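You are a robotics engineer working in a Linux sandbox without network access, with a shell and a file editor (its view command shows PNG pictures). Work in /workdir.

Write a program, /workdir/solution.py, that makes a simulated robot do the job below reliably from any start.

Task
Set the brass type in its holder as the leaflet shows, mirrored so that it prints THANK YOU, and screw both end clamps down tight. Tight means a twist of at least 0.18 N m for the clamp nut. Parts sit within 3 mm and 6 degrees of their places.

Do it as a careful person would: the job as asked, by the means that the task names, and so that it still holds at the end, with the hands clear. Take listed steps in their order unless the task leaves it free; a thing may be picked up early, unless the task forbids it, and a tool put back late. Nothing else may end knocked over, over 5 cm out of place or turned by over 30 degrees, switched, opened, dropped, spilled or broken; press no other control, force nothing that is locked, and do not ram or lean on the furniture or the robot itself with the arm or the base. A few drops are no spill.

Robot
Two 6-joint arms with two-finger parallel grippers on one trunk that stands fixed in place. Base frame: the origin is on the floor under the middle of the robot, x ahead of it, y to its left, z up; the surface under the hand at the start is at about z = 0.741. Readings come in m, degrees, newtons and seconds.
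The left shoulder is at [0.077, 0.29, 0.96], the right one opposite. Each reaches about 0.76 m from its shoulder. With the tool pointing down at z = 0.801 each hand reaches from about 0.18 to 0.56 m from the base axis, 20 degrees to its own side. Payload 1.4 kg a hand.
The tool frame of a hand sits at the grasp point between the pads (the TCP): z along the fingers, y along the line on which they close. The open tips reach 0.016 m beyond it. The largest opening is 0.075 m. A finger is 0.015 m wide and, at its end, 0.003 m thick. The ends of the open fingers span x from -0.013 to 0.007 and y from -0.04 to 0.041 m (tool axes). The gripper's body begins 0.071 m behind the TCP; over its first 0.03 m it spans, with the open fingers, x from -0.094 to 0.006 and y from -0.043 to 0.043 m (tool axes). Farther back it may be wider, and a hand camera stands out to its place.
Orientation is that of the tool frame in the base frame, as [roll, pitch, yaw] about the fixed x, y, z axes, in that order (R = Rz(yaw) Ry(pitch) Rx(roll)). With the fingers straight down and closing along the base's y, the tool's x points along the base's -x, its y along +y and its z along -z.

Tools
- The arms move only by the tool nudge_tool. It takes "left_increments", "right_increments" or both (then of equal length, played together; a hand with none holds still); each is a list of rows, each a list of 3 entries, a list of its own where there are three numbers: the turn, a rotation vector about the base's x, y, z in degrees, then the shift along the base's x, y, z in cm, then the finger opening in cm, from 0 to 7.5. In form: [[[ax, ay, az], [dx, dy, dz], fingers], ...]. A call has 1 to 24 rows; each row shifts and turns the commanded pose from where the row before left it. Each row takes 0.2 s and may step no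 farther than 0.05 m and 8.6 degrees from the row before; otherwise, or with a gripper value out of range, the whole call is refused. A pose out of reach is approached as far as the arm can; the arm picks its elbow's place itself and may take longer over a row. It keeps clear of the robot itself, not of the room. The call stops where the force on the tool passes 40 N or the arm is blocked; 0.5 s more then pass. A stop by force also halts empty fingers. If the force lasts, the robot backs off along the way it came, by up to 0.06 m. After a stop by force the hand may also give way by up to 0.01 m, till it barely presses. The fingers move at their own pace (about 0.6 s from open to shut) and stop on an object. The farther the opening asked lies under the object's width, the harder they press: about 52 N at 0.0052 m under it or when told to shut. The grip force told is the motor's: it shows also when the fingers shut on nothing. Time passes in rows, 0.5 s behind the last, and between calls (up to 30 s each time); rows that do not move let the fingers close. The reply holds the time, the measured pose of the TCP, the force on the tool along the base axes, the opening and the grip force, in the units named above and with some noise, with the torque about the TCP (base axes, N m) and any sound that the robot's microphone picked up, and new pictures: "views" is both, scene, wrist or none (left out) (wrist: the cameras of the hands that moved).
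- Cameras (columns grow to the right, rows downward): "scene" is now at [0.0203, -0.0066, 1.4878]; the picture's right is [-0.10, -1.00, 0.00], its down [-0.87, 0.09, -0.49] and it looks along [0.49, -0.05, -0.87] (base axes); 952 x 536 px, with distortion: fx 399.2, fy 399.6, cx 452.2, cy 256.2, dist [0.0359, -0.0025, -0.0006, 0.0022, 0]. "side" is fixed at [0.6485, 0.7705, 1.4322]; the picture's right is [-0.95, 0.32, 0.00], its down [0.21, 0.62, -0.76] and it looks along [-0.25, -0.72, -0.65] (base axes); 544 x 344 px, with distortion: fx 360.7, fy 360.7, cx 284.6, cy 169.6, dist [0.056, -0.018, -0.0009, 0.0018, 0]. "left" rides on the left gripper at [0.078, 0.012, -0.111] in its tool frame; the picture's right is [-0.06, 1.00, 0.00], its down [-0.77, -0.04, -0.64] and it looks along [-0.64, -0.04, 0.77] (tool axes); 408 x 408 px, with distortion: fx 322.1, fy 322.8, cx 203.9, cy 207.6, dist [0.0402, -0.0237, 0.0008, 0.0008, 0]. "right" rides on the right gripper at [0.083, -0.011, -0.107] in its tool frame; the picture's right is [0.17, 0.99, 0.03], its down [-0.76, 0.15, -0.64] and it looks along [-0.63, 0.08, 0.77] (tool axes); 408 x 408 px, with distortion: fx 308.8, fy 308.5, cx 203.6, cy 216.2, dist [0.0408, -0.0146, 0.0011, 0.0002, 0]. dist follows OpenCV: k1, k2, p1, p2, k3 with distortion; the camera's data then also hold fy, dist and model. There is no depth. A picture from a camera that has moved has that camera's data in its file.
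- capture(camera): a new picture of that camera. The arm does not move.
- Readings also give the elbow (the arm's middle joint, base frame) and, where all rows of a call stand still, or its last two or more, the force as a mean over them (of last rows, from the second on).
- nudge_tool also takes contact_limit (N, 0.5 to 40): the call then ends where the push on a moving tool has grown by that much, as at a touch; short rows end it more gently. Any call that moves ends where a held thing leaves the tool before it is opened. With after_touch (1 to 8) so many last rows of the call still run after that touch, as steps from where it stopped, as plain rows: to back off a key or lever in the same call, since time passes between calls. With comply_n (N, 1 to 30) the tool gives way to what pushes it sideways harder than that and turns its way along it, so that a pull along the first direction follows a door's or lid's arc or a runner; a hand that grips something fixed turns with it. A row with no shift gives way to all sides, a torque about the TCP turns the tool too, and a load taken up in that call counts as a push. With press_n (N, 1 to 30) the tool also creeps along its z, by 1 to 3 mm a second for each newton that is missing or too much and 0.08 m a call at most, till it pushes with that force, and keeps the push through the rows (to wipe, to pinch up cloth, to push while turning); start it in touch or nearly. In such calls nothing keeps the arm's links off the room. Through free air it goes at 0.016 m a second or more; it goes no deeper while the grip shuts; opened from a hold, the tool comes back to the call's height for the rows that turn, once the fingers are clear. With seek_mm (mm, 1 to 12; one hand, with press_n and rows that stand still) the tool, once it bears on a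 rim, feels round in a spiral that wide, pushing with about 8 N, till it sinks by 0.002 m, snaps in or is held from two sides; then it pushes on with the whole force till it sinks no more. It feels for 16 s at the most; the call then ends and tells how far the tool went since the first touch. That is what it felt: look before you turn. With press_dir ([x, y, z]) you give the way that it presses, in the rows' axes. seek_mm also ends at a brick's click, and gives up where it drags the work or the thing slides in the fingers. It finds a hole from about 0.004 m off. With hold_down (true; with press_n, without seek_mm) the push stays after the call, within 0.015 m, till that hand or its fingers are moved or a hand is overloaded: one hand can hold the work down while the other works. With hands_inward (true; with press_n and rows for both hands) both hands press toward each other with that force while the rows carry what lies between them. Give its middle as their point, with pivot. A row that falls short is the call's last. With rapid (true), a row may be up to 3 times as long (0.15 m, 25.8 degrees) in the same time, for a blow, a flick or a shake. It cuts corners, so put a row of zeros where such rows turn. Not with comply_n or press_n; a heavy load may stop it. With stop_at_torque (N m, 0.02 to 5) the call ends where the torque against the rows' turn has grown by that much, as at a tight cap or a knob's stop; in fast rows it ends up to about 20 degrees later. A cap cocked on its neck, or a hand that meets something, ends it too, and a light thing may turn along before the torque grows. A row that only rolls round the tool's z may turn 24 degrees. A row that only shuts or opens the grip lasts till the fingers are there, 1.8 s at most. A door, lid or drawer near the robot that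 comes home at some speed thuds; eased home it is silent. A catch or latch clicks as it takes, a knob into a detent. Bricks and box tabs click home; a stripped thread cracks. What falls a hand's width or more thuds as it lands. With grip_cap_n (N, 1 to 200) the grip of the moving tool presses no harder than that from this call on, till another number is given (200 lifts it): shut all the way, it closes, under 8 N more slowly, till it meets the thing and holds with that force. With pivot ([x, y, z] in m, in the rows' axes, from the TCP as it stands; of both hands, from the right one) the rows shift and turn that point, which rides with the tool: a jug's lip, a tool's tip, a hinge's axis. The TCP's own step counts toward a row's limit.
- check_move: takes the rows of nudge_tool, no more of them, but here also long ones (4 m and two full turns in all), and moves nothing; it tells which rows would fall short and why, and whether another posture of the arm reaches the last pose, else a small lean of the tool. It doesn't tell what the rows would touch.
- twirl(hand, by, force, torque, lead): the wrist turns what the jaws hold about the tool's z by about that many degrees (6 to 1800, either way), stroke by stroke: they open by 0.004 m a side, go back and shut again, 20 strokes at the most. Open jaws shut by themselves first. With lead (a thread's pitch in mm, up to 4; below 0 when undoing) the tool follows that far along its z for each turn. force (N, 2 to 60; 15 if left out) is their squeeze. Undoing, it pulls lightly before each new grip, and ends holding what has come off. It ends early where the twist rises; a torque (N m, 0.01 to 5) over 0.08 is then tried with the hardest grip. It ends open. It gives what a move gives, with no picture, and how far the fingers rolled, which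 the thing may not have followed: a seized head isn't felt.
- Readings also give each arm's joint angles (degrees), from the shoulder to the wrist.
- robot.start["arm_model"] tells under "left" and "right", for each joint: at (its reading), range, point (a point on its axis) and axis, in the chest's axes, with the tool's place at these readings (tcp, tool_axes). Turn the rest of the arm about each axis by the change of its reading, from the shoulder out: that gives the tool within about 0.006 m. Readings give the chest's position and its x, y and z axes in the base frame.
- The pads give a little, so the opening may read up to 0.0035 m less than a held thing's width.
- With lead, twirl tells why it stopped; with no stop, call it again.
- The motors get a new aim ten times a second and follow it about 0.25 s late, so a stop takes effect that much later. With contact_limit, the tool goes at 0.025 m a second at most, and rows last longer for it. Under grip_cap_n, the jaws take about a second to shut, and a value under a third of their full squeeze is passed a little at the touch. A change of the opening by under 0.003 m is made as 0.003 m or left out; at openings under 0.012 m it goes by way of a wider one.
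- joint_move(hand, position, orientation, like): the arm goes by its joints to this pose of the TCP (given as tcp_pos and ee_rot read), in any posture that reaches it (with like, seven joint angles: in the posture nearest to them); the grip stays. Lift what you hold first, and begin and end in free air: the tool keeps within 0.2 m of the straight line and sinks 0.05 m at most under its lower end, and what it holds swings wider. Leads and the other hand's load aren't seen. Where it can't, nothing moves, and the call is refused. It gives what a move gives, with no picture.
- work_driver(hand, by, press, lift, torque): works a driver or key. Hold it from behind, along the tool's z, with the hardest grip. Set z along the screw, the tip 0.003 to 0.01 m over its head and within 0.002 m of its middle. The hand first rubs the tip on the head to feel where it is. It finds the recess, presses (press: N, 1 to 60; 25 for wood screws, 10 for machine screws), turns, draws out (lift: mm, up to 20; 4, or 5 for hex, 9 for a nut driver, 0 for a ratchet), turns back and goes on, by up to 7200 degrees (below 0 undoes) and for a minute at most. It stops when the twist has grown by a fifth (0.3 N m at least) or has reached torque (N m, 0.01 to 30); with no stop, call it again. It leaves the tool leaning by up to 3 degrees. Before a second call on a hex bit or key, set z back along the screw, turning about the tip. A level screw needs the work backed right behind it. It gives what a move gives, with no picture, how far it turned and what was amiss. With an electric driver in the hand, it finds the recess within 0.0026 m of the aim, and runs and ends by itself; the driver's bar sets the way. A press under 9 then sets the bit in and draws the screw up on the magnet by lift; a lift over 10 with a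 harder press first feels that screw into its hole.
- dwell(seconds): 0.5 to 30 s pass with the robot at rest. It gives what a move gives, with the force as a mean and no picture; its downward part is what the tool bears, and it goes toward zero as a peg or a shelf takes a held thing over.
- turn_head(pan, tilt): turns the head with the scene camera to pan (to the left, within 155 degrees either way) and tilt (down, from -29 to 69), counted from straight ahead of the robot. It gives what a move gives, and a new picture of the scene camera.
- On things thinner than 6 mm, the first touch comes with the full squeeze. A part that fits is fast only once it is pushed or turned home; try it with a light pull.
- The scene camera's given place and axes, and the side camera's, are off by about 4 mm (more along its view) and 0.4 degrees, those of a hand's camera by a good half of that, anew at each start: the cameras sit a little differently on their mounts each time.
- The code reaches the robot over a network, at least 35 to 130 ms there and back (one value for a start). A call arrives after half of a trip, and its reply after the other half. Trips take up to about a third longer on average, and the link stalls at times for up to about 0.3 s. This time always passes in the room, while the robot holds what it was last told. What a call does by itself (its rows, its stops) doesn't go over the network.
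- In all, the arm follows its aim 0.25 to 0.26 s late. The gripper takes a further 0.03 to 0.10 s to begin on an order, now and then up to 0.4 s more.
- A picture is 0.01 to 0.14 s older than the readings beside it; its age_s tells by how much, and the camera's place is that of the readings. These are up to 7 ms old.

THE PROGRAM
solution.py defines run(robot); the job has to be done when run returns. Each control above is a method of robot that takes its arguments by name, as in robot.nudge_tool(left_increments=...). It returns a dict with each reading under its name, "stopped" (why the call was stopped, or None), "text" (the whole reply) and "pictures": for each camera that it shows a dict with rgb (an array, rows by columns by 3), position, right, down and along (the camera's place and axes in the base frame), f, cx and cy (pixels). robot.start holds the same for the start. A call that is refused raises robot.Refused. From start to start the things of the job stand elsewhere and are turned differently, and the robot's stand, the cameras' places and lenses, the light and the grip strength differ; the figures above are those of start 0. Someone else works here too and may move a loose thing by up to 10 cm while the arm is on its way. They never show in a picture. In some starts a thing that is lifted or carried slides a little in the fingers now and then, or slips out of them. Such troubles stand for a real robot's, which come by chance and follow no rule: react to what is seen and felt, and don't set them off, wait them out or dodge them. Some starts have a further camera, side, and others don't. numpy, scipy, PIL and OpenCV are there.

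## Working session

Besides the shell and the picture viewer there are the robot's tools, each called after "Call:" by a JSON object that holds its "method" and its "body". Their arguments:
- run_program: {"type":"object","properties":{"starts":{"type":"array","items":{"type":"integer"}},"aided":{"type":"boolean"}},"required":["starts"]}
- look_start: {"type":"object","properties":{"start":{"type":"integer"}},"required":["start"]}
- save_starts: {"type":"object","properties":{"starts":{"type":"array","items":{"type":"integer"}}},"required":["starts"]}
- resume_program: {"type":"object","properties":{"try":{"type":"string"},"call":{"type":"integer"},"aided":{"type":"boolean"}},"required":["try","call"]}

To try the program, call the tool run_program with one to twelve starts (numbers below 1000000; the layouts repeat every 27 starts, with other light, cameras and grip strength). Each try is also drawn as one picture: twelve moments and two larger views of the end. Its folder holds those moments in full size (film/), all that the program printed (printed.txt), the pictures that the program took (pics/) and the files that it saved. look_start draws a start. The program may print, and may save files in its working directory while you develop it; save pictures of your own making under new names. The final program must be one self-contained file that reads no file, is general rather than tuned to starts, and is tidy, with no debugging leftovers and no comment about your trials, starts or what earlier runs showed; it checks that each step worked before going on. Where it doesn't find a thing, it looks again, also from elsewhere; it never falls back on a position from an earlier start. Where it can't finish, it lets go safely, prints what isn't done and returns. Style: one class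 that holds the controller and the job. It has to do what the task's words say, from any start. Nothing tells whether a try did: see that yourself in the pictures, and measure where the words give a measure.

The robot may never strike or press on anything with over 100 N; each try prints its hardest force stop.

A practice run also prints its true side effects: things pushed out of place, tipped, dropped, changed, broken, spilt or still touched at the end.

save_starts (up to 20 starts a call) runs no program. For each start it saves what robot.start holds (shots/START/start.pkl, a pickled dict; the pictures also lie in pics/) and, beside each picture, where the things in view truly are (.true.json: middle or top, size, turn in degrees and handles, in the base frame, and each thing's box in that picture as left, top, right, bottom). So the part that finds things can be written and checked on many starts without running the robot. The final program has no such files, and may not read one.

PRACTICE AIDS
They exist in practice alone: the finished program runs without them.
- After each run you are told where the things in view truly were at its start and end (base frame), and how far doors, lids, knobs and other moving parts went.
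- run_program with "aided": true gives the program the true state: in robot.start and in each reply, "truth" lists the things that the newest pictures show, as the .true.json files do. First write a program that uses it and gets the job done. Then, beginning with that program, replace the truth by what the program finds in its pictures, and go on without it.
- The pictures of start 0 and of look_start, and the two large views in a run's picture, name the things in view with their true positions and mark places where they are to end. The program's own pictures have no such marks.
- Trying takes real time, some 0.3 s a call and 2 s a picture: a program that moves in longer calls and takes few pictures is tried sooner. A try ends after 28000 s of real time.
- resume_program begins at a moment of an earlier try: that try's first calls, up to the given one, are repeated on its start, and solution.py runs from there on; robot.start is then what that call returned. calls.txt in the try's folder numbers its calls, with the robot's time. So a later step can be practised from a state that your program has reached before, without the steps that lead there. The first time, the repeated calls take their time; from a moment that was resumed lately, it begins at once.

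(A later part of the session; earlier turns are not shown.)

Call:
{"method": "run_program", "body": {"starts": [1200,1201,1202,1203,1204,1205,1206,1207,1208,1209,1210,1211]}}

```text
start 1200: the program ran to its end; ended at 1783 s after 1136 calls; force stops 0; side effects: none; picture: runs/056_start1200/film.png
truly, at the start (base frame, m): letter t type middle [0.465, -0.002, 0.749], turned 127.0 degrees; letter h type middle [0.706, 0.021, 0.749], turned 133.0 degrees; letter a type middle [0.384, -0.001, 0.749], turned -121.0 degrees; letter n type middle [0.651, 0.283, 0.749], turned -75.0 degrees; letter k type middle [0.555, -0.167, 0.749], turned -80.0 degrees; heart type middle [0.645, 0.146, 0.749], turned -129.0 degrees; letter y type middle [0.418, 0.298, 0.749], turned 111.0 degrees; letter o type middle [0.513, -0.305, 0.749], turned 126.0 degrees; letter u type middle [0.6, 0.299, 0.749], turned -168.0 degrees; end clamp middle [0.505, -0.398, 0.742], turned 85.0 degrees; end clamp middle [0.453, 0.083, 0.742], turned -151.0 degrees; clamp nut middle [0.486, 0.373, 0.743], turned 103.0 degrees; clamp nut middle [0.394, -0.21, 0.743], turned 157.0 degrees
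truly, at the end (base frame, m): letter t type middle [0.539, -0.058, 0.761], turned -95.0 degrees; letter h type middle [0.54, -0.042, 0.761], turned 85.0 degrees; letter a type middle [0.542, -0.024, 0.761], turned -95.0 degrees; letter n type middle [0.544, -0.006, 0.761], turned -95.0 degrees; letter k type middle [0.545, 0.013, 0.761], turned -95.0 degrees; heart type middle [0.547, 0.032, 0.761], turned -95.0 degrees; letter y type middle [0.549, 0.052, 0.761], turned -96.0 degrees; letter o type middle [0.551, 0.071, 0.761], turned 84.0 degrees; letter u type middle [0.552, 0.089, 0.761], turned -96.0 degrees; end clamp middle [0.536, -0.091, 0.754], turned -95.0 degrees; end clamp middle [0.555, 0.123, 0.754], turned 84.0 degrees; clamp nut middle [0.556, 0.134, 0.766], turned 13.0 degrees; clamp nut middle [0.534, -0.104, 0.766], turned -45.0 degrees
The type is set and both clamps are tight.

start 1201: the program ran to its end; ended at 1684 s after 1069 calls; force stops 0; side effects: none; picture: runs/056_start1201/film.png
truly, at the start (base frame, m): letter t type middle [0.551, -0.04, 0.743], turned -19.0 degrees; letter h type middle [0.582, 0.216, 0.743], turned 169.0 degrees; letter a type middle [0.59, -0.289, 0.743], turned -13.0 degrees; letter n type middle [0.537, -0.138, 0.743], turned 17.0 degrees; letter k type middle [0.557, 0.136, 0.743], turned 25.0 degrees; heart type middle [0.534, 0.076, 0.743], turned 13.0 degrees; letter y type middle [0.328, -0.075, 0.743], turned 80.0 degrees; letter o type middle [0.574, -0.005, 0.743], turned 24.0 degrees; letter u type middle [0.32, 0.031, 0.743], turned 95.0 degrees; end clamp middle [0.593, -0.104, 0.737], turned 25.0 degrees; end clamp middle [0.431, 0.302, 0.737], turned -125.0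 degrees; clamp nut middle [0.52, -0.293, 0.738], turned -168.0 degrees; clamp nut middle [0.349, -0.019, 0.738], turned 49.0 degrees; proof card middle [0.745, -0.238, 0.838], turned -102.0 degrees; glitter jar middle [0.627, -0.559, 0.753], turned -150.0 degrees
truly, at the end (base frame, m): letter t type middle [0.445, -0.04, 0.755], turned -94.0 degrees; letter h type middle [0.446, -0.023, 0.755], turned 86.0 degrees; letter a type middle [0.447, -0.006, 0.755], turned -94.0 degrees; letter n type middle [0.449, 0.013, 0.755], turned 86.0 degrees; letter k type middle [0.45, 0.03, 0.755], turned -94.0 degrees; heart type middle [0.451, 0.049, 0.755], turned -94.0 degrees; letter y type middle [0.453, 0.069, 0.755], turned -94.0 degrees; letter o type middle [0.455, 0.089, 0.755], turned 86.0 degrees; letter u type middle [0.456, 0.107, 0.755], turned -94.0 degrees; end clamp middle [0.459, 0.141, 0.749], turned 86.0 degrees; end clamp middle [0.442, -0.073, 0.749], turned -94.0 degrees; clamp nut middle [0.459, 0.154, 0.761], turned 99.0 degrees; clamp nut middle [0.441, -0.085, 0.761], turned -170.0 degrees; glitter jar middle [0.627, -0.559, 0.753], turned -150.0 degrees
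The type is set and both clamps are tight.

start 1202: the program ran to its end; ended at 1675 s after 1104 calls; force stops 0; side effects: none; picture: runs/056_start1202/film.png
truly, at the start (base frame, m): letter t type middle [0.638, 0.343, 0.755], turned 99.0 degrees; letter h type middle [0.327, -0.001, 0.755], turned -42.0 degrees; letter a type middle [0.539, -0.058, 0.755], turned 46.0 degrees; letter n type middle [0.604, 0.104, 0.755], turned -154.0 degrees; letter k type middle [0.548, 0.059, 0.755], turned 167.0 degrees; heart type middle [0.389, 0.027, 0.755], turned 174.0 degrees; letter y type middle [0.593, -0.346, 0.755], turned 155.0 degrees; letter o type middle [0.456, 0.367, 0.755], turned -98.0 degrees; letter u type middle [0.315, -0.068, 0.755], turned -1.0 degrees; end clamp middle [0.431, -0.236, 0.749], turned 74.0 degrees; end clamp middle [0.523, 0.17, 0.749], turned -61.0 degrees; clamp nut middle [0.316, 0.14, 0.75], turned 100.0 degrees; clamp nut middle [0.417, -0.303, 0.75], turned 4.0 degrees; proof card middle [0.728, -0.236, 0.85], turned -93.0 degrees
truly, at the end (base frame, m): letter t type middle [0.451, -0.009, 0.767], turned -93.0 degrees; letter h type middle [0.452, 0.007, 0.767], turned 88.0 degrees; letter a type middle [0.453, 0.025, 0.767], turned -92.0 degrees; letter n type middle [0.453, 0.044, 0.767], turned 88.0 degrees; letter k type middle [0.454, 0.061, 0.767], turned -92.0 degrees; heart type middle [0.455, 0.079, 0.767], turned -93.0 degrees; letter y type middle [0.456, 0.099, 0.767], turned -93.0 degrees; letter o type middle [0.456, 0.119, 0.767], turned 88.0 degrees; letter u type middle [0.457, 0.138, 0.767], turned -93.0 degrees; end clamp middle [0.459, 0.172, 0.761], turned 87.0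 degrees; end clamp middle [0.45, -0.043, 0.761], turned -93.0 degrees; clamp nut middle [0.459, 0.184, 0.773], turned 8.0 degrees; clamp nut middle [0.449, -0.055, 0.773], turned -164.0 degrees
The type is set and both clamps are tight.

start 1203: the program ran to its end; ended at 1743 s after 1226 calls; force stops 0; side effects: none; picture: runs/056_start1203/film.png
truly, at the start (base frame, m): letter t type middle [0.504, 0.357, 0.752], turned 118.0 degrees; letter h type middle [0.531, -0.263, 0.752], turned -51.0 degrees; letter a type middle [0.569, 0.316, 0.752], turned -42.0 degrees; letter n type middle [0.604, 0.073, 0.752], turned 148.0 degrees; letter k type middle [0.496, 0.056, 0.752], turned -59.0 degrees; heart type middle [0.567, 0.043, 0.752], turned -53.0 degrees; letter y type middle [0.515, 0.137, 0.752], turned -135.0 degrees; letter o type middle [0.452, -0.166, 0.752], turned 132.0 degrees; letter u type middle [0.377, -0.046, 0.752], turned 16.0 degrees; end clamp middle [0.36, 0.097, 0.746], turned -135.0 degrees; end clamp middle [0.492, 0.257, 0.746], turned 67.0 degrees; clamp nut middle [0.513, -0.033, 0.746], turned 70.0 degrees; clamp nut middle [0.324, -0.183, 0.746], turned -83.0 degrees
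truly, at the end (base frame, m): letter t type middle [0.443, -0.04, 0.764], turned -86.0 degrees; letter h type middle [0.442, -0.024, 0.764], turned 94.0 degrees; letter a type middle [0.441, -0.006, 0.764], turned -86.0 degrees; letter n type middle [0.439, 0.013, 0.764], turned 93.0 degrees; letter k type middle [0.438, 0.03, 0.764], turned -85.0 degrees; heart type middle [0.437, 0.049, 0.764], turned -85.0 degrees; letter y type middle [0.436, 0.069, 0.764], turned -86.0 degrees; letter o type middle [0.435, 0.088, 0.764], turned -86.0 degrees; letter u type middle [0.433, 0.107, 0.764], turned -87.0 degrees; end clamp middle [0.445, -0.074, 0.758], turned -86.0 degrees; end clamp middle [0.43, 0.141, 0.758], turned 93.0 degrees; clamp nut middle [0.43, 0.153, 0.769], turned 2.0 degrees; clamp nut middle [0.446, -0.086, 0.769], turned 102.0 degrees
Setback: the clamp is not where it was
The type is set and both clamps are tight.

start 1204: the program ran to its end; ended at 2468 s after 1551 calls; force stops 0; side effects: none; picture: runs/056_start1204/film.png
truly, at the start (base frame, m): letter t type middle [0.533, 0.342, 0.752], turned -50.0 degrees; letter h type middle [0.447, 0.2, 0.752], turned 169.0 degrees; letter a type middle [0.371, 0.108, 0.752], turned 94.0 degrees; letter n type middle [0.592, -0.194, 0.752], turned 162.0 degrees; letter k type middle [0.527, -0.057, 0.752], turned 24.0 degrees; heart type middle [0.321, -0.265, 0.752], turned 175.0 degrees; letter y type middle [0.538, 0.17, 0.752], turned -63.0 degrees; letter o type middle [0.352, -0.051, 0.752], turned -169.0 degrees; letter u type middle [0.372, 0.044, 0.752], turned -93.0 degrees; end clamp middle [0.509, -0.405, 0.745], turned 145.0 degrees; end clamp middle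 [0.299, 0.14, 0.745], turned 89.0 degrees; clamp nut middle [0.35, -0.091, 0.746], turned 53.0 degrees; clamp nut middle [0.461, -0.328, 0.746], turned 38.0 degrees
truly, at the end (base frame, m): letter t type middle [0.451, -0.091, 0.764], turned -92.0 degrees; letter h type middle [0.452, -0.075, 0.764], turned 88.0 degrees; letter a type middle [0.452, -0.057, 0.764], turned -92.0 degrees; letter n type middle [0.453, -0.039, 0.764], turned -92.0 degrees; letter k type middle [0.453, -0.022, 0.764], turned -92.0 degrees; heart type middle [0.454, -0.003, 0.764], turned -91.0 degrees; letter y type middle [0.454, 0.017, 0.764], turned -91.0 degrees; letter o type middle [0.455, 0.037, 0.764], turned -92.0 degrees; letter u type middle [0.455, 0.055, 0.764], turned -92.0 degrees; end clamp middle [0.45, -0.125, 0.757], turned -92.0 degrees; end clamp middle [0.456, 0.09, 0.757], turned 88.0 degrees; clamp nut middle [0.45, -0.137, 0.769], turned -108.0 degrees; clamp nut middle [0.457, 0.102, 0.769], turned -52.0 degrees; glitter jar middle [0.626, -0.604, 0.768], turned -88.0 degrees
Setback: stopped in row 10 (left hand): the held thing left the tool; the commanded pose is now the measured one
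Setback: the clamp was not gripped
Setback: the clamp is not where it was
Setback: the clamp is not where it was
Setback: there is no free way for the left arm
Setback: the clamp is not where it was
Setback: the clamp was not gripped
Setback: stopped in row 9 (left hand): the held thing left the tool; the commanded pose is now the measured one
The type is set and both clamps are tight.

start 1205: the program ran to its end; ended at 5331 s after 3389 calls; force stops 0; side effects: none; picture: runs/056_start1205/film.png
truly, at the start (base frame, m): letter t type middle [0.59, -0.015, 0.744], turned -92.0 degrees; letter h type middle [0.436, 0.405, 0.744], turned -6.0 degrees; letter a type middle [0.425, -0.01, 0.744], turned -72.0 degrees; letter n type middle [0.358, 0.242, 0.744], turned 49.0 degrees; letter k type middle [0.632, -0.097, 0.744], turned -86.0 degrees; heart type middle [0.611, -0.062, 0.744], turned 116.0 degrees; letter y type middle [0.419, 0.126, 0.744], turned 64.0 degrees; letter o type middle [0.467, -0.134, 0.744], turned 1.0 degrees; letter u type middle [0.622, 0.39, 0.744], turned -150.0 degrees; end clamp middle [0.547, -0.184, 0.738], turned 178.0 degrees; end clamp middle [0.693, -0.123, 0.738], turned -36.0 degrees; clamp nut middle [0.332, 0.128, 0.738], turned 9.0 degrees; clamp nut middle [0.426, 0.073, 0.738], turned -16.0 degrees
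truly, at the end (base frame, m): letter t type middle [0.526, -0.012, 0.756], turned -90.0 degrees; letter h type middle [0.525, 0.004, 0.756], turned -90.0 degrees; letter a type middle [0.525, 0.023, 0.756], turned -90.0 degrees; letter n type middle [0.525, 0.041, 0.756], turned -90.0 degrees; letter k type middle [0.525, 0.059, 0.756], turned -90.0 degrees; heart type middle [0.525, 0.078, 0.756], turned -90.0 degrees; letter y type middle [0.525, 0.098, 0.756], turned -90.0 degrees; letter o type middle [0.525, 0.117, 0.756], turned -90.0 degrees; letter u type middle [0.525, 0.136, 0.756], turned -90.0 degrees; end clamp middle [0.526, -0.046, 0.75], turned -90.0 degrees; end clamp middle [0.321, 0.003, 0.742], turned 15.0 degrees; clamp nut middle [0.525, -0.058, 0.761], turned 146.0 degrees; clamp nut middle [0.409, -0.231, 0.738], turned 59.0 degrees
Setback: stopped in row 7 (right hand): the held thing left the tool; the commanded pose is now the measured one
Setback: stopped in row 9 (right hand): the held thing left the tool; the commanded pose is now the measured one
Setback: stopped in row 9 (right hand): the held thing left the tool; the commanded pose is now the measured one
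Setback: stopped in row 24 (left hand): the held thing left the tool; the commanded pose is now the measured one
Setback: stopped in row 7 (left hand): the held thing left the tool; the commanded pose is now the measured one
Setback: the clamp is not where it was
Setback: there is no free way for the left arm
Setback: there is no free way for the left arm
Setback: the clamp was not gripped
Setback: the clamp is not where it was
Setback: the clamp was not gripped
Setback: there is no free way for the left arm
Setback: the clamp was not gripped
Setback: the clamp is not where it was
Setback: there is no free way for the left arm
Setback: there is no free way for the left arm
Setback: the clamp was not found
Setback: there is no free way for the left arm
Setback: there is no free way for the left arm
Setback: the clamp was not found
Setback: stopped in row 6 (left hand): the held thing left the tool; the commanded pose is now the measured one
Setback: there is no free way for the left arm
Not done: clamp, nut

start 1206: the program ran to its end; ended at 1808 s after 1159 calls; force stops 0; side effects: none; picture: runs/056_start1206/film.png
truly, at the start (base frame, m): letter t type middle [0.487, -0.284, 0.756], turned -21.0 degrees; letter h type middle [0.369, 0.298, 0.756], turned -29.0 degrees; letter a type middle [0.358, 0.028, 0.756], turned -157.0 degrees; letter n type middle [0.558, 0.228, 0.756], turned 163.0 degrees; letter k type middle [0.317, 0.07, 0.756], turned 103.0 degrees; heart type middle [0.515, 0.054, 0.756], turned -91.0 degrees; letter y type middle [0.641, 0.017, 0.756], turned -164.0 degrees; letter o type middle [0.325, 0.122, 0.756], turned 133.0 degrees; letter u type middle [0.374, -0.189, 0.756], turned 50.0 degrees; end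 clamp middle [0.351, -0.31, 0.75], turned 133.0 degrees; end clamp middle [0.534, -0.035, 0.75], turned -129.0 degrees; clamp nut middle [0.402, -0.333, 0.751], turned 17.0 degrees; clamp nut middle [0.392, 0.228, 0.751], turned 144.0 degrees
truly, at the end (base frame, m): letter t type middle [0.467, -0.069, 0.768], turned -91.0 degrees; letter h type middle [0.467, -0.053, 0.768], turned -91.0 degrees; letter a type middle [0.468, -0.035, 0.768], turned -91.0 degrees; letter n type middle [0.468, -0.017, 0.768], turned 89.0 degrees; letter k type middle [0.469, 0.0, 0.768], turned -92.0 degrees; heart type middle [0.47, 0.02, 0.768], turned -92.0 degrees; letter y type middle [0.47, 0.04, 0.768], turned -92.0 degrees; letter o type middle [0.47, 0.059, 0.768], turned 88.0 degrees; letter u type middle [0.471, 0.077, 0.768], turned -91.0 degrees; end clamp middle [0.466, -0.103, 0.762], turned -91.0 degrees; end clamp middle [0.471, 0.112, 0.762], turned 88.0 degrees; clamp nut middle [0.466, -0.115, 0.774], turned -135.0 degrees; clamp nut middle [0.472, 0.124, 0.774], turned 55.0 degrees
The type is set and both clamps are tight.

start 1207: the program ran to its end; ended at 1948 s after 1289 calls; force stops 0; side effects: none; picture: runs/056_start1207/film.png
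truly, at the start (base frame, m): letter t type middle [0.516, -0.186, 0.758], turned -96.0 degrees; letter h type middle [0.568, 0.42, 0.758], turned 157.0 degrees; letter a type middle [0.523, 0.33, 0.758], turned -74.0 degrees; letter n type middle [0.405, 0.328, 0.758], turned 40.0 degrees; letter k type middle [0.623, -0.06, 0.758], turned 69.0 degrees; heart type middle [0.394, 0.145, 0.758], turned 166.0 degrees; letter y type middle [0.408, 0.034, 0.758], turned 151.0 degrees; letter o type middle [0.612, 0.012, 0.758], turned 138.0 degrees; letter u type middle [0.538, -0.095, 0.758], turned 150.0 degrees; end clamp middle [0.359, -0.141, 0.752], turned -96.0 degrees; end clamp middle [0.624, 0.397, 0.752], turned 50.0 degrees; clamp nut middle [0.553, 0.132, 0.753], turned -99.0 degrees; clamp nut middle [0.438, -0.067, 0.753], turned 13.0 degrees
truly, at the end (base frame, m): letter t type middle [0.507, 0.072, 0.77], turned -89.0 degrees; letter h type middle [0.507, 0.089, 0.77], turned 91.0 degrees; letter a type middle [0.506, 0.106, 0.77], turned -88.0 degrees; letter n type middle [0.506, 0.124, 0.77], turned 92.0 degrees; letter k type middle [0.505, 0.142, 0.77], turned -88.0 degrees; heart type middle [0.505, 0.161, 0.77], turned -88.0 degrees; letter y type middle [0.504, 0.182, 0.77], turned -89.0 degrees; letter o type middle [0.504, 0.2, 0.77], turned -87.0 degrees; letter u type middle [0.503, 0.218, 0.77], turned -87.0 degrees; end clamp middle [0.508, 0.039, 0.764], turned -88.0 degrees; end clamp middle [0.502, 0.253, 0.764], turned 92.0 degrees; clamp nut middle [0.501, 0.266, 0.776], turned 164.0 degrees; clamp nut middle [0.509, 0.027, 0.776], turned -133.0 degrees
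Setback: stopped in row 7 (left hand): the held thing left the tool; the commanded pose is now the measured one
Setback: the H is not where it was
The type is set and both clamps are tight.

start 1208: the program ran to its end; ended at 2039 s after 1402 calls; force stops 0; side effects: none; picture: runs/056_start1208/film.png
truly, at the start (base frame, m): letter t type middle [0.453, -0.308, 0.742], turned -101.0 degrees; letter h type middle [0.446, 0.489, 0.742], turned 116.0 degrees; letter a type middle [0.442, -0.098, 0.742], turned -41.0 degrees; letter n type middle [0.334, -0.048, 0.742], turned 179.0 degrees; letter k type middle [0.448, 0.268, 0.742], turned -8.0 degrees; heart type middle [0.492, 0.226, 0.742], turned 162.0 degrees; letter y type middle [0.522, 0.32, 0.742], turned 108.0 degrees; letter o type middle [0.236, 0.11, 0.742], turned -54.0 degrees; letter u type middle [0.346, -0.203, 0.742], turned -39.0 degrees; end clamp middle [0.357, 0.148, 0.736], turned -138.0 degrees; end clamp middle [0.547, 0.098, 0.736], turned -117.0 degrees; clamp nut middle [0.494, -0.18, 0.737], turned -166.0 degrees; clamp nut middle [0.558, 0.002, 0.737], turned 138.0 degrees
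truly, at the end (base frame, m): letter t type middle [0.463, 0.008, 0.754], turned -84.0 degrees; letter h type middle [0.461, 0.024, 0.754], turned -84.0 degrees; letter a type middle [0.46, 0.042, 0.754], turned -84.0 degrees; letter n type middle [0.458, 0.06, 0.754], turned -84.0 degrees; letter k type middle [0.456, 0.08, 0.754], turned -85.0 degrees; heart type middle [0.454, 0.099, 0.754], turned -85.0 degrees; letter y type middle [0.452, 0.118, 0.754], turned -85.0 degrees; letter o type middle [0.45, 0.137, 0.754], turned -85.0 degrees; letter u type middle [0.449, 0.155, 0.754], turned -85.0 degrees; end clamp middle [0.465, -0.025, 0.748], turned -84.0 degrees; end clamp middle [0.445, 0.189, 0.748], turned 95.0 degrees; clamp nut middle [0.467, -0.037, 0.76], turned 20.0 degrees; clamp nut middle [0.444, 0.201, 0.76], turned 46.0 degrees; leaflet middle [0.664, 0.36, 0.863], turned -84.0 degrees
Setback: stopped in row 6 (right hand): the held thing left the tool; the commanded pose is now the measured one
The type is set and both clamps are tight.

start 1209: the program ran to its end; ended at 1666 s after 1118 calls; force stops 0; side effects: none; picture: runs/056_start1209/film.png
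truly, at the start (base frame, m): letter t type middle [0.413, -0.019, 0.753], turned 171.0 degrees; letter h type middle [0.594, -0.08, 0.753], turned -137.0 degrees; letter a type middle [0.62, 0.002, 0.753], turned 68.0 degrees; letter n type middle [0.555, 0.081, 0.753], turned -11.0 degrees; letter k type middle [0.364, 0.13, 0.753], turned -44.0 degrees; heart type middle [0.414, 0.021, 0.753], turned -14.0 degrees; letter y type middle [0.596, 0.316, 0.753], turned -64.0 degrees; letter o type middle [0.354, 0.304, 0.753], turned -117.0 degrees; letter u type middle [0.338, -0.151, 0.753], turned 162.0 degrees; end clamp middle [0.439, -0.355, 0.747], turned 115.0 degrees; end clamp middle [0.441, -0.246, 0.747], turned -144.0 degrees; clamp nut middle [0.491, 0.406, 0.747], turned -136.0 degrees; clamp nut middle [0.619, -0.136, 0.747], turned 90.0 degrees
truly, at the end (base frame, m): letter t type middle [0.483, -0.03, 0.765], turned -90.0 degrees; letter h type middle [0.483, -0.013, 0.765], turned -90.0 degrees; letter a type middle [0.483, 0.006, 0.765], turned -90.0 degrees; letter n type middle [0.483, 0.025, 0.765], turned -91.0 degrees; letter k type middle [0.483, 0.042, 0.765], turned -91.0 degrees; heart type middle [0.483, 0.061, 0.765], turned -90.0 degrees; letter y type middle [0.483, 0.081, 0.765], turned -90.0 degrees; letter o type middle [0.483, 0.1, 0.765], turned 90.0 degrees; letter u type middle [0.484, 0.118, 0.765], turned -90.0 degrees; end clamp middle [0.484, 0.152, 0.759], turned 90.0 degrees; end clamp middle [0.483, -0.063, 0.759], turned -90.0 degrees; clamp nut middle [0.483, 0.164, 0.77], turned 135.0 degrees; clamp nut middle [0.483, -0.075, 0.77], turned 15.0 degrees
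Setback: the N is not where it was
The type is set and both clamps are tight.

start 1210: the program ran to its end; ended at 1656 s after 1067 calls; force stops 0; side effects: none; picture: runs/056_start1210/film.png
truly, at the start (base frame, m): letter t type middle [0.64, 0.274, 0.756], turned -136.0 degrees; letter h type middle [0.399, 0.116, 0.756], turned 108.0 degrees; letter a type middle [0.354, 0.075, 0.756], turned -39.0 degrees; letter n type middle [0.561, 0.214, 0.756], turned -141.0 degrees; letter k type middle [0.362, 0.241, 0.756], turned -130.0 degrees; heart type middle [0.456, -0.197, 0.756], turned 138.0 degrees; letter y type middle [0.317, -0.015, 0.756], turned 149.0 degrees; letter o type middle [0.383, -0.032, 0.756], turned 31.0 degrees; letter u type middle [0.405, 0.055, 0.756], turned -50.0 degrees; end clamp middle [0.322, -0.252, 0.75], turned -153.0 degrees; end clamp middle [0.488, -0.325, 0.75], turned 151.0 degrees; clamp nut middle [0.558, 0.001, 0.75], turned -68.0 degrees; clamp nut middle [0.356, 0.372, 0.75], turned 143.0 degrees
truly, at the end (base frame, m): letter t type middle [0.475, -0.001, 0.768], turned -94.0 degrees; letter h type middle [0.477, 0.016, 0.768], turned 86.0 degrees; letter a type middle [0.478, 0.033, 0.768], turned -94.0 degrees; letter n type middle [0.48, 0.051, 0.768], turned 86.0 degrees; letter k type middle [0.481, 0.068, 0.768], turned -94.0 degrees; heart type middle [0.482, 0.088, 0.768], turned -94.0 degrees; letter y type middle [0.484, 0.108, 0.768], turned -94.0 degrees; letter o type middle [0.485, 0.127, 0.768], turned -94.0 degrees; letter u type middle [0.487, 0.145, 0.768], turned -94.0 degrees; end clamp middle [0.473, -0.034, 0.762], turned -94.0 degrees; end clamp middle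 [0.489, 0.179, 0.762], turned 86.0 degrees; clamp nut middle [0.472, -0.047, 0.773], turned -172.0 degrees; clamp nut middle [0.49, 0.192, 0.773], turned 38.0 degrees
The type is set and both clamps are tight.

start 1211: the program ran to its end; ended at 1565 s after 992 calls; force stops 0; side effects: none; picture: runs/056_start1211/film.png
truly, at the start (base frame, m): letter t type middle [0.375, 0.173, 0.742], turned 96.0 degrees; letter h type middle [0.548, -0.246, 0.742], turned -71.0 degrees; letter a type middle [0.577, 0.301, 0.742], turned -83.0 degrees; letter n type middle [0.551, 0.078, 0.742], turned 105.0 degrees; letter k type middle [0.371, 0.1, 0.742], turned 180.0 degrees; heart type middle [0.58, -0.174, 0.742], turned 165.0 degrees; letter y type middle [0.62, 0.081, 0.742], turned -7.0 degrees; letter o type middle [0.641, -0.249, 0.742], turned -142.0 degrees; letter u type middle [0.614, 0.165, 0.742], turned -112.0 degrees; end clamp middle [0.619, -0.324, 0.736], turned -119.0 degrees; end clamp middle [0.454, 0.33, 0.736], turned -12.0 degrees; clamp nut middle [0.39, 0.006, 0.736], turned 145.0 degrees; clamp nut middle [0.375, -0.18, 0.736], turned -27.0 degrees; glitter jar middle [0.695, -0.521, 0.751], turned -93.0 degrees
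truly, at the end (base frame, m): letter t type middle [0.478, -0.024, 0.754], turned -87.0 degrees; letter h type middle [0.477, -0.007, 0.754], turned 92.0 degrees; letter a type middle [0.476, 0.011, 0.754], turned -88.0 degrees; letter n type middle [0.476, 0.028, 0.754], turned 92.0 degrees; letter k type middle [0.474, 0.045, 0.754], turned -88.0 degrees; heart type middle [0.474, 0.064, 0.754], turned -88.0 degrees; letter y type middle [0.473, 0.084, 0.754], turned -88.0 degrees; letter o type middle [0.472, 0.103, 0.754], turned -88.0 degrees; letter u type middle [0.471, 0.122, 0.754], turned -87.0 degrees; end clamp middle [0.47, 0.156, 0.748], turned 93.0 degrees; end clamp middle [0.479, -0.057, 0.748], turned -87.0 degrees; clamp nut middle [0.469, 0.169, 0.759], turned 57.0 degrees; clamp nut middle [0.48, -0.07, 0.759], turned 151.0 degrees
The type is set and both clamps are tight.
```

View /workdir/runs/056_start1205/film.png

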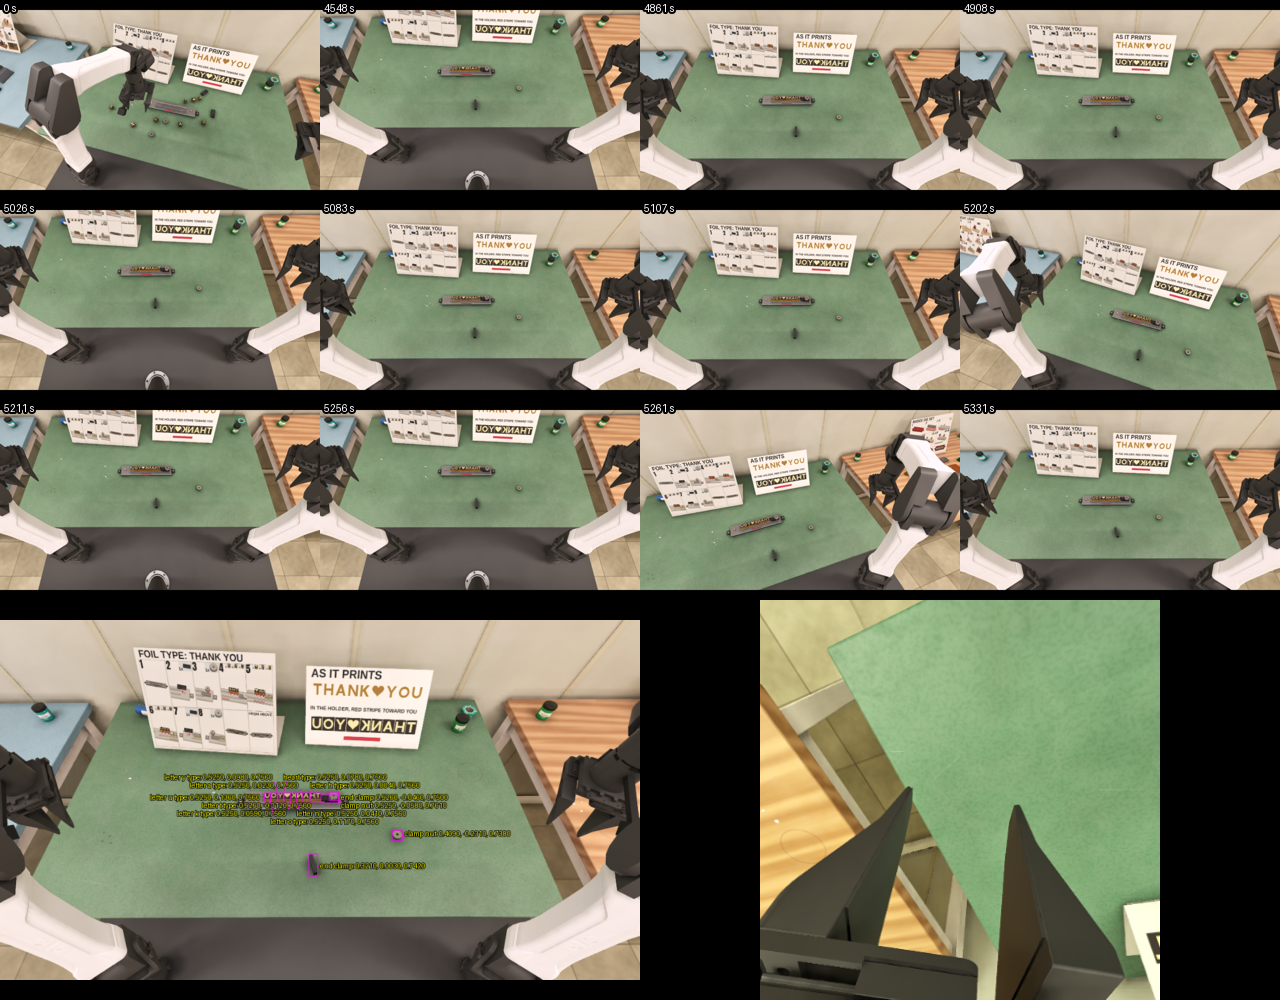

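```bash
cd /workdir; ls runs/056_start1205 runs/056_start1205/film; ls runs/056_start1205/pics | wc -l; head -5 runs/056_start1205/calls.txt; grep -n "left the tool" runs/056_start1205/calls.txt runs/056_start1204/calls.txt | cut -c1-250
```

```text
runs/056_start1205:
calls.txt
film
film.png
pics
printed.txt
solution.py

runs/056_start1205/film:
00_0s.png
01_4548s.png
02_4861s.png
03_4908s.png
04_5026s.png
05_5083s.png
06_5107s.png
07_5202s.png
08_5211s.png
09_5256s.png
10_5261s.png
11_5331s.png
1916
1 1.4 s joint_move
2 2.3 s joint_move
3 3.5 s turn_head
4 3.9 s capture
5 7.6 s nudge_tool
```

```bash
cd /workdir; cat src/20_shapes.py src/25_grasp.py src/50_settings.py
```

```text
# ---------------------------------------------------------------- the parts, the holder and the hand

ROW = ("T", "H", "A", "N", "K", "heart", "Y", "O", "U")
TYPE_WIDTH = {name: width * MM for name, width in zip(ROW, (15.5, 17.0, 18.2, 17.6, 16.5, 21.0, 17.6, 18.9, 17.1))}
TYPE_DEPTH, TYPE_BODY, TYPE_HEIGHT = 21.0 * MM, 21.1 * MM, 22.6 * MM
REVERSIBLE = ("H", "N", "O")
# A type that has toppled is a plain block, which is narrow along its axis 0, 1 or 2.
TOPPLED = {f"{name} (toppled, {axis})": np.roll([TYPE_WIDTH[name], TYPE_DEPTH, TYPE_DEPTH], axis)
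           for name in ROW for axis in range(3)}
UPTURNED, ON_RIM, STRAY = "nut (upturned)", "nut (on its rim)", "fallen part"
# How a part lies once it has been tipped over its edge on the +x side.
ROLLED = {UPTURNED: ON_RIM, ON_RIM: "nut",
          **{f"{name} (toppled, {axis})": f"{name} (toppled, {(axis - 1) % 3})" for name in ROW for axis in range(3)}}
ROUND = ("nut", UPTURNED, STRAY)
# Outlines of the mirrored faces in mm, with the raised metal to the left of the line.
GLYPHS = {
    "T": [[(6.6, 8.2), (-6.6, 8.2), (-6.6, 4.4), (-1.9, 4.4), (-1.9, -8.2), (1.9, -8.2), (1.9, 4.4), (6.6, 4.4)]],
    "H": [[(-7.2, -8.2), (-3.4, -8.2), (-3.4, -1.9), (3.4, -1.9), (3.4, -8.2), (7.2, -8.2), (7.2, 8.2),
           (3.4, 8.2), (3.4, 1.9), (-3.4, 1.9), (-3.4, 8.2), (-7.2, 8.2)]],
    "A": [[(1.9, 8.2), (-1.9, 8.2), (-7.8, -8.2), (-3.9, -8.2), (-2.6, -4.4), (2.6, -4.4), (3.9, -8.2), (7.8, -8.2)],
          [(0, 2.9), (1.5, -1.3), (-1.5, -1.3)]],
    "N": [[(-7.3, -8.2), (-3.5, -8.2), (3.5, 2.2), (3.5, -8.2), (7.3, -8.2), (7.3, 8.2), (3.5, 8.2),
           (-3.5, -2.2), (-3.5, 8.2), (-7.3, 8.2)]],
    "K": [[(2.8, 8.2), (2.8, 1.8), (-2.4, 8.2), (-7, 8.2), (-1.3, 1.2), (-7, -8.2), (-2.7, -8.2), (1.6, -0.9),
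           (2.8, -2.2), (2.8, -8.2), (6.6, -8.2), (6.6, 8.2)]],
    "heart": [[(0, -8.2)] + arc(4.5, 3.1, 4.7, -42, 163, 9) + arc(-4.5, 3.1, 4.7, 17, 222, 9)[1:]],
    "Y": [[(-1.9, -1.5), (-1.9, -8.2), (1.9, -8.2), (1.9, -1.5), (7.7, 8.2), (3.4, 8.2), (0, 2.2), (-3.4, 8.2),
           (-7.7, 8.2)]],
    "O": [arc(0, 0, 8.2), arc(0, 0, 4.3)[::-1]],
    "U": [[(-3.5, 8.2), (-7.3, 8.2)] + arc(0, -0.9, 7.3, 180, 360, 10) + [(7.3, 8.2), (3.5, 8.2)]
          + arc(0, -0.9, 3.5, 360, 180, 7)],
}
CLAMP_NOSE, CLAMP_TAIL, CLAMP_WIDTH, CLAMP_HEIGHT, CLAMP_HOLE = 37.7 * MM, 12.9 * MM, 20.7 * MM, 10.8 * MM, 3.6 * MM
CLAMP_MIDDLE = (CLAMP_TAIL - CLAMP_NOSE) / 2
NUT_RADIUS, NUT_HEIGHT, NUT_HOLE, NUT_RIM, NUT_COLLAR = 12.7 * MM, 12 * MM, 3.0 * MM, 9 * MM, 7.8 * MM
NUT_BOX = corners((-NUT_RADIUS, NUT_RADIUS), (-NUT_RADIUS, NUT_RADIUS), (0, NUT_HEIGHT))
PLATE_END, PLATE_SIDE, PLATE_THICKNESS = 144.2 * MM, 31.35 * MM, 10.8 * MM
RAIL_END, RAIL_INSIDE, RAIL_OUTSIDE, RAIL_HEIGHT = 93.2 * MM, 11.7 * MM, 15.9 * MM, 8.8 * MM
RAIL_MIDDLE = (RAIL_INSIDE + RAIL_OUTSIDE) / 2
STRIPE_END, STRIPE_INSIDE, STRIPE_HEIGHT = 29.9 * MM, 23.9 * MM, 1.2 * MM
TAB_END, TAB_SIDE, TAB_HEIGHT = 166.8 * MM, 12.0 * MM, 3.6 * MM
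# The plate's rim is bevelled, so the parts stand this far above the edges that show.
BEVEL = 1.2 * MM
STUD_PLACE, STUD_RADIUS, STUD_HEIGHT = 119.65 * MM, 3 * MM, 18.2 * MM

# One finger in the tool's frame, y counted from its gripping face: the outline that the hand camera sees.
FINGER_OUTLINE = MM * np.array([[-43.8, 1.4, -28.8], [-6.9, -0.1, 14.4], [5.7, 0.3, 15.8], [5.8, 2.9, 14.0],
                                [5.9, 7.4, -12.2], [6.05, 26.25, -57.6]])
FINGER_PIECES = [MM * np.vstack(rings) for rings in (
    (corners((-7, 6), (0, 3), (16,)), corners((-30, 6), (0, 7.6), (-12,))),
    (corners((-30, 6), (0, 7.6), (-12,)), corners((-70, 6), (0, 27), (-58, -90))))]
PALM = MM * corners((-90, 7), (-80, 80), (-120, -62))
FINGER_SOLIDS = [[solid(piece * [1, side, 1]) for piece in FINGER_PIECES] for side in (-1, 1)]
PALM_SOLID = solid(PALM)
TIP = 16 * MM

# On leaving a face across its edge, the colour changes in any way, turns greener, darkens or brightens.
PLAIN, TINT, PALE, DARK = range(4)
EDGE_COLOUR = np.array([[0, 0, 0], [0, 0, 0], [-0.65, -0.62, -0.44], [0.58, 0.58, 0.58]])


def line_samples(start, end, spacing, look=PLAIN, weight=1.0):
    """Rows of point, direction, look and weight along an edge."""
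    start, end = np.asarray(start, float), np.asarray(end, float)
    length, skip = np.linalg.norm(end - start), 0.5 * MM
    count = max(1, round((length - 2 * skip) / spacing))
    along = skip + (np.arange(count)[:, None] + 0.5) / count * (length - 2 * skip)
    direction = (end - start) / length
    return np.c_[start + along * direction, np.tile(np.r_[direction, look, weight], (count, 1))]


def ring_samples(outline, height, spacing, look=PLAIN, weight=1.0):
    ring = np.c_[outline, np.full(len(outline), height)]
    return np.vstack([line_samples(a, b, spacing, look, weight) for a, b in zip(ring, np.roll(ring, -1, 0))])


def block(outline, low, high, spacing, top=(PLAIN, 1.0), sides=1.0, foot=1.0):
    """The edges and the solid of an upright prism."""
    edges = [ring_samples(outline, high, spacing, *top), ring_samples(outline, low, spacing, PLAIN, foot)]
    edges += [line_samples((*c, low), (*c, high), spacing, PLAIN, sides) for c in outline]
    edges = np.vstack(edges)
    return edges[edges[:, 7] > 0], solid([(*c, z) for c in outline for z in (low, high)])


def shape(blocks, extra, box):
    return Record(edges=np.vstack([edges for edges, _ in blocks] + extra), solids=[s for _, s in blocks], box=box)


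def type_shape(name):
    half, deep = TYPE_WIDTH[name] / 2, TYPE_DEPTH / 2
    body = block(rectangle(-half, half, -deep, deep), 0, TYPE_BODY, 2.5 * MM, top=(PLAIN, 0.5), foot=0.7)
    face = [ring_samples(MM * np.array(ring), TYPE_HEIGHT, 2 * MM, PALE) for ring in GLYPHS[name]]
    return shape([body], face, corners((-half, half), (-deep, deep), (0, TYPE_HEIGHT)))


def toppled_shape(size):
    x, y, z = size / [2, 2, 1]
    return shape([block(rectangle(-x, x, -y, y), 0, z, 2.5 * MM, foot=0.7)], [], corners((-x, x), (-y, y), (0, z)))


def clamp_shape():
    """The clamp's frame stands under its hole; its nose points along -x."""
    outline = rectangle(-CLAMP_NOSE, CLAMP_TAIL, -CLAMP_WIDTH / 2, CLAMP_WIDTH / 2)
    hole = ring_samples(arc(0, 0, CLAMP_HOLE, 0, 330, 12), CLAMP_HEIGHT, 3 * MM, DARK)
    return shape([block(outline, 0, CLAMP_HEIGHT, 2.5 * MM)], [hole],
                 corners((-CLAMP_NOSE, CLAMP_TAIL), (-CLAMP_WIDTH / 2, CLAMP_WIDTH / 2), (0, CLAMP_HEIGHT)))


def nut_shape(*tiers):
    """A nut from the radius, the lower and the upper level of each of its discs that show."""
    hole = ring_samples(arc(0, 0, NUT_HOLE, 0, 330, 12), NUT_HEIGHT, 3 * MM, DARK)
    return shape([block(arc(0, 0, radius, 0, 350, 36), low, high, 3 * MM, sides=0, foot=0)
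                  for radius, low, high in tiers], [hole], NUT_BOX)


def rim_shape():
    """A nut that stands on its rim, with its collar toward +x; below its hole it mirrors the bench."""
    frame = pose((-NUT_HEIGHT / 2, 0, NUT_RADIUS), rotation(90 * DEG * EY))
    nut = nut_shape((NUT_RADIUS, 0, NUT_RIM), (NUT_COLLAR, NUT_RIM, NUT_HEIGHT))
    edges = np.vstack([nut.edges, ring_samples(arc(0, 0, NUT_RADIUS, 0, 350, 36), 0, 3 * MM),
                       ring_samples(arc(0, 0, NUT_HOLE, 330, 0, 12), 0, 3 * MM, DARK)])
    edges = edges[edges[:, 0] < NUT_HOLE]
    return Record(edges=np.c_[apply(frame, edges[:, :3]), edges[:, 3:6] @ frame[:3, :3].T, edges[:, 6:]],
                  solids=[planes @ inverse(frame) for planes in nut.solids],
                  box=corners((-NUT_HEIGHT / 2, NUT_HEIGHT / 2), (-NUT_RADIUS, NUT_RADIUS), (0, 2 * NUT_RADIUS)))


def holder_shape():
    """The plate's sides mirror the green bench, so its top stands out by its tint all round."""
    spacing, floor = 4 * MM, -PLATE_THICKNESS
    plate = rectangle(-PLATE_END, PLATE_END, -PLATE_SIDE, PLATE_SIDE)
    blocks = [block(plate, floor, 0, spacing, top=(TINT, 1.0), sides=0, foot=0)]
    for side in (-1, 1):
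        rail = rectangle(-RAIL_END, RAIL_END, *sorted((side * RAIL_INSIDE, side * RAIL_OUTSIDE)))
        tab = rectangle(*sorted((side * (PLATE_END - 5 * MM), side * TAB_END)), -TAB_SIDE, TAB_SIDE)
        blocks += [block(rail, 0, RAIL_HEIGHT, 9 * MM, top=(PLAIN, 0.4), sides=0, foot=0),
                   block(tab, floor, floor + TAB_HEIGHT, spacing, top=(PLAIN, 0.6), sides=0, foot=0)]
    stripe = ring_samples(rectangle(-STRIPE_END, STRIPE_END, -PLATE_SIDE, -STRIPE_INSIDE), STRIPE_HEIGHT, 2 * MM, TINT)
    return shape(blocks, [stripe[stripe[:, 1] > MM - PLATE_SIDE]], None)


def finger_shape(opening):
    edges = []
    for side in (-1, 1):
        chain = (FINGER_OUTLINE + opening / 2 * EY) * [1, side, 1]
        chain[0] += 0.25 * (chain[1] - chain[0])
        chain[-1] += 0.2 * (chain[-2] - chain[-1])
        edges += [line_samples(a, b, 3 * MM) for a, b in zip(chain, chain[1:])]
    return Record(edges=np.vstack(edges), solids=[])


def hand_solids(tool, opening):
    """The fingers and the palm as pairs of pose and solid."""
    return [(tool, PALM_SOLID)] + [(tool @ pose(side * opening / 2 * EY), piece)
                                   for side, pieces in zip((-1, 1), FINGER_SOLIDS) for piece in pieces]


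def kind_of(name):
    """What a part is, however it lies."""
    return name.split(" (")[0]


SHAPES = {**{name: type_shape(name) for name in ROW},
          **{name: toppled_shape(size) for name, size in TOPPLED.items()},
          "clamp": clamp_shape(),
          "nut": nut_shape((NUT_RADIUS, 0, NUT_HEIGHT)),
          UPTURNED: nut_shape((NUT_RADIUS, 0, NUT_RIM), (NUT_COLLAR, NUT_RIM, NUT_HEIGHT)),
          ON_RIM: rim_shape(),
          STRAY: Record(edges=np.zeros((0, 8)), solids=[solid(NUT_BOX)], box=NUT_BOX)}
HOLDER = holder_shape()
PLATE = Record(edges=HOLDER.edges[HOLDER.edges[:, 6] == TINT], solids=HOLDER.solids)


# ---------------------------------------------------------------- grasps and the room that they need

HEADINGS = np.arange(24) * 15 * DEG
LEANS = np.array([5, 15, 22, 29, 36, 42, 47, 51, 53, 55]) * DEG
SWEEP_BANKS = np.array([55, 50, 45]) * DEG
# A part to be rolled is taken with this lean, so far behind its front, and tipped till it settles by itself.
ROLL_LEAN, ROLL_INSET, ROLL_ANGLE = 47 * DEG, 12.5 * MM, 78 * DEG
LEEWAY = 13 * MM
OFFSETS = np.array([0, -2, 2, -4, 4, -5.5, 5.5, -7]) * MM
# Ground plans as rows of middle x and y, half length and width, rounding and height.
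PLANS = {**{name: [(0, 0, *SHAPES[name].box[-1, :2], 0, SHAPES[name].box[-1, 2])] for name in (*ROW, *TOPPLED, ON_RIM)},
         "clamp": [(CLAMP_MIDDLE, 0, CLAMP_TAIL - CLAMP_MIDDLE, CLAMP_WIDTH / 2, 0, CLAMP_HEIGHT)],
         **{name: [(0, 0, 0, 0, NUT_RADIUS, NUT_HEIGHT)] for name in ROUND},
         None: [(0, 0, 0, 0, 14 * MM, TYPE_HEIGHT)],
         "holder": [(0, 0, PLATE_END, PLATE_SIDE, 0, 0), (0, 0, TAB_END, TAB_SIDE, 0, -2 * MM),
                    *((0, side * RAIL_MIDDLE, RAIL_END, RAIL_MIDDLE - RAIL_INSIDE, 0, RAIL_HEIGHT) for side in (-1, 1)),
                    *((side * STUD_PLACE, 0, 0, 0, STUD_RADIUS, STUD_HEIGHT) for side in (-1, 1))]}


def spaced(start, end, spacing):
    return np.linspace(start, end, 2 + int(np.abs(end - start).max() / spacing))


def skin(points, spacing):
    """Points all over the sides of a body that tapers from its first four corners to its last four."""
    rings = spaced(points[[0, 1, 3, 2]], points[[4, 5, 7, 6]], spacing)
    return np.vstack([spaced(a, b, spacing)[1:] for ring in rings for a, b in zip(ring, np.roll(ring, 1, 0))])


FINGER_SKIN = np.vstack([skin(FINGER_PIECES[0], 3.5 * MM), skin(FINGER_PIECES[1][[0, 1, 2, 3, 4, 6, 8, 10]], 12 * MM)])
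PALM_SKIN = skin(MM * corners((-96, 7), (-48, 48), (-56, -100)), 25 * MM)
CAMERA_SKIN = skin(MM * corners((-20, 20), (-13, 13), (-20, 0)), 7 * MM)
WRIST_SKIN = skin(MM * corners((-145, 0), (-35, 35), (-135, -260)), 40 * MM)


def hand_skin(mount, *openings):
    fingers = [(FINGER_SKIN + opening / 2 * EY) * [1, side, 1] for opening in openings for side in (-1, 1)]
    return np.vstack([*fingers, PALM_SKIN, apply(inverse(mount), CAMERA_SKIN)])


def ground_plan(name, place):
    """A thing's ground plan in the base frame, with its yaw added to each row."""
    plan = np.array(PLANS[name])
    plan[:, [0, 1, 5]] = apply(place, plan[:, [0, 1, 5]])
    return np.c_[plan, np.full(len(plan), yaw_of(place))]


def gap_to(plan, points):
    """The least distance from the points to the things of a ground plan."""
    offsets = (points[:, None, :2] - plan[:, :2]) @ [1, 1j] * np.exp(-1j * plan[:, 6])
    outside = np.abs([offsets.real, offsets.imag]) - plan[:, 2:4].T[:, None]
    aside = np.hypot(*outside.clip(0)) + outside.max(0).clip(None, 0) - plan[:, 4]
    return np.maximum(aside, points[:, 2:] - plan[:, 5]).min(initial=1)


def squared(name, heading):
    """The nearest heading at which the fingers lie flat on the part."""
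    return heading if name in ROUND else heading - wrap(heading, 90 * DEG)


def span(name, heading):
    """How wide a part is between fingers of this heading."""
    return 2 * NUT_RADIUS if name in ROUND else np.ptp(SHAPES[name].box @ rotation(heading * EZ)[:, 1])


def grasp_pose(name, heading, lean, offset):
    """The tool's pose in the part's frame, with the fingertips moved forward from its middle by the offset."""
    axes, middle = tool_axes(heading, lean), 0
    if name == "clamp":
        middle = CLAMP_MIDDLE if abs(np.sin(heading)) > 0.7 else -3 * MM
    lowest = np.array([min(lean / (45 * DEG), 1) * 6 * MM, 0, TIP])
    height = (RAIL_HEIGHT + 2.3 * MM if name in ROW else 2.8 * MM) + (6 * MM - lowest[0]) * np.sin(lean)
    return pose(middle * EX + rotation(heading * EZ) @ [offset, 0, height] - axes @ lowest, axes)


def sweep_pose(body, heading, bank):
    """The tool's pose with the flank on the camera's side against a part, and the tips a little past its middle."""
    axes, middle = tool_axes(heading, 0, bank), body[::2].mean(0)
    past = 0.55 * np.ptp(body[:, 2]) * unit(axes[:, 2] * [1, 1, 0])
    behind = (((body - middle) @ axes[:, 0]).min() - 6 * MM) * axes[:, 0]
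    return pose(middle + past + behind + 5.5 * MM * EZ - TIP * axes[:, 2], axes)


def tipping(name, angle):
    """A part's pose in its own frame once it is tipped by this angle over its edge on the +x side."""
    return turned(np.eye(4), angle * EY, SHAPES[name].box[-1, 0] * EX)


def squeezed(name, grip):
    """A part's pose in the tool's frame once the closing fingers have squared and centred it."""
    middle = apply(grip, SHAPES[name].box.mean(0))
    across = grip[1, :3] * [1, 1, 0]
    across = unit(across if name in ROUND else across * (np.abs(across) == np.abs(across).max()))
    normal = grip[:3, :3] @ across
    turn = unit(np.cross(normal, EY)) * np.arccos(np.clip(normal[1], -1, 1))
    return shifted(turned(grip, turn, middle), -middle[1] * EY)


def offsets_for(name):
    return OFFSETS[:1] if name in ROUND else OFFSETS


def opening_for(name, heading):
    return span(name, heading) + LEEWAY * (2 if name == STRAY else 1)


def clockwise_room(efforts):
    """For each grasp in a table of efforts, how far its heading can turn clockwise through possible grasps."""
    runs = np.cumprod([np.roll(efforts < np.inf, count, 1) for count in range(14)], 0)
    return runs[1:].sum(0) * HEADINGS[1]


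# ---------------------------------------------------------------- settings

FULL_OPENING, PAD_GIVE = 75 * MM, 1 * MM
MOST_ROWS = 24
# A step is given up after so many moves, or once the same setback has come so many times.
MOST_MOVES, MOST_REPEATS = 120, 8
# The bench's nominal height only seeds the estimate, which the cameras then correct.
NOMINAL_BENCH, TRAVEL_HEIGHT = 0.741, 85 * MM
# How far each joint's command must lead it while it turns up and while it turns down.
FRICTION_LAG = np.array([[0.44, 0.55, 0.2, 0.25, 0.35, 0.3], [-0.44, -0.9, -0.3, -0.2, -0.4, -0.3]]) * DEG
MOUNT_SPREAD = np.diag([2 * MM, 2 * MM, 3 * MM, 0.12 * DEG, 0.12 * DEG, 0.12 * DEG]) ** 2
HEAD_DIRECTIONS = ((0, 58), (18, 52), (-18, 52), (0, 68))
# From where a hand looks at the holder: the distance along it, the height and the heading in degrees.
CALIBRATION_VIEWS = ((0.06, 0.15, 0), (0.1, 0.12, 60), (0, 0.1, -50), (0.08, 0.09, -70), (0.1, 0.13, 20))
THREAD_LENGTH, THREAD_LEAD = 5.5 * MM, 1 * MM / (2 * np.pi)
SNUG_TORQUE = 0.16
# A nut is tight once so many small turns in a row have each taken more than this twist.
TIGHT = ((2, 0.33), (7, 0.22))
STOCK = (*ROW, "clamp", "clamp", "nut", "nut")
# Farther than this from both arms, the hand's camera comes so low in a grasp that the set row would be in its way.
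FAR = 0.625
STRETCHED = 40 * DEG
CARD_SLOPE, STAND_FRONT = 0.52, 0.172
# The levels above the bench on which a fallen part may lie.
LEDGES = (0, PLATE_THICKNESS + BEVEL, PLATE_THICKNESS + RAIL_HEIGHT, PLATE_THICKNESS + BEVEL + TYPE_HEIGHT)
# How far to the left of its seat a part comes down, at first and after each time that it has landed on something.
TYPE_RETRIES = np.array([0.3, 0.3, 1, 2, 3, 3, 3, 3, 3, 3]) * MM
CLAMP_RETRIES = np.array([0, 0, 1.2, -1.2, 0, 2.4, -2.4, 0, 1.2, -1.2]) * MM
STAGES = ((0.33, 0), (0.39, 0.2), (0.39, -0.2))
# How far a part may shift and turn in the fingers unnoticed, in the tool's axes.
GRIP_SIGMA = np.array([1.2 * MM, 0.15 * MM, 1.2 * MM, 0.4 * DEG, 3 * DEG, 0.4 * DEG])


def leaflet():
    """The steps in their order.

    Each names the part, its seat on the holder, the height of the rim that it must pass and how far to the left
    it keeps while it passes its neighbour's top.
    """
    def step(name, seat, rim, way_in=0.0):
        return Record(name=name, seat=seat, rim=rim, way_in=way_in, part=None, turned=0.0, done=False)

    def fastening(side, way_in):
        seat, rim = upright((side * STUD_PLACE, 0, BEVEL), 0 if side > 0 else np.pi), STUD_HEIGHT - BEVEL
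        return [step("clamp", seat, rim, way_in), step("nut", shifted(seat, CLAMP_HEIGHT * EZ), THREAD_LENGTH)]

    steps, edge = fastening(1, 0), STUD_PLACE - CLAMP_NOSE
    gap = (2 * edge - sum(TYPE_WIDTH.values())) / (len(ROW) + 1)
    for name in ROW:
        edge -= TYPE_WIDTH[name] + gap
        steps.append(step(name, pose((edge + TYPE_WIDTH[name] / 2, 0, BEVEL)), RAIL_HEIGHT - BEVEL, 3.5 * MM))
    return steps + fastening(-1, 2 * MM)


def thread_left(step):
    """How far a step's nut has still to go down its stud."""
    return max(THREAD_LENGTH - step.turned * THREAD_LEAD, 0)
```

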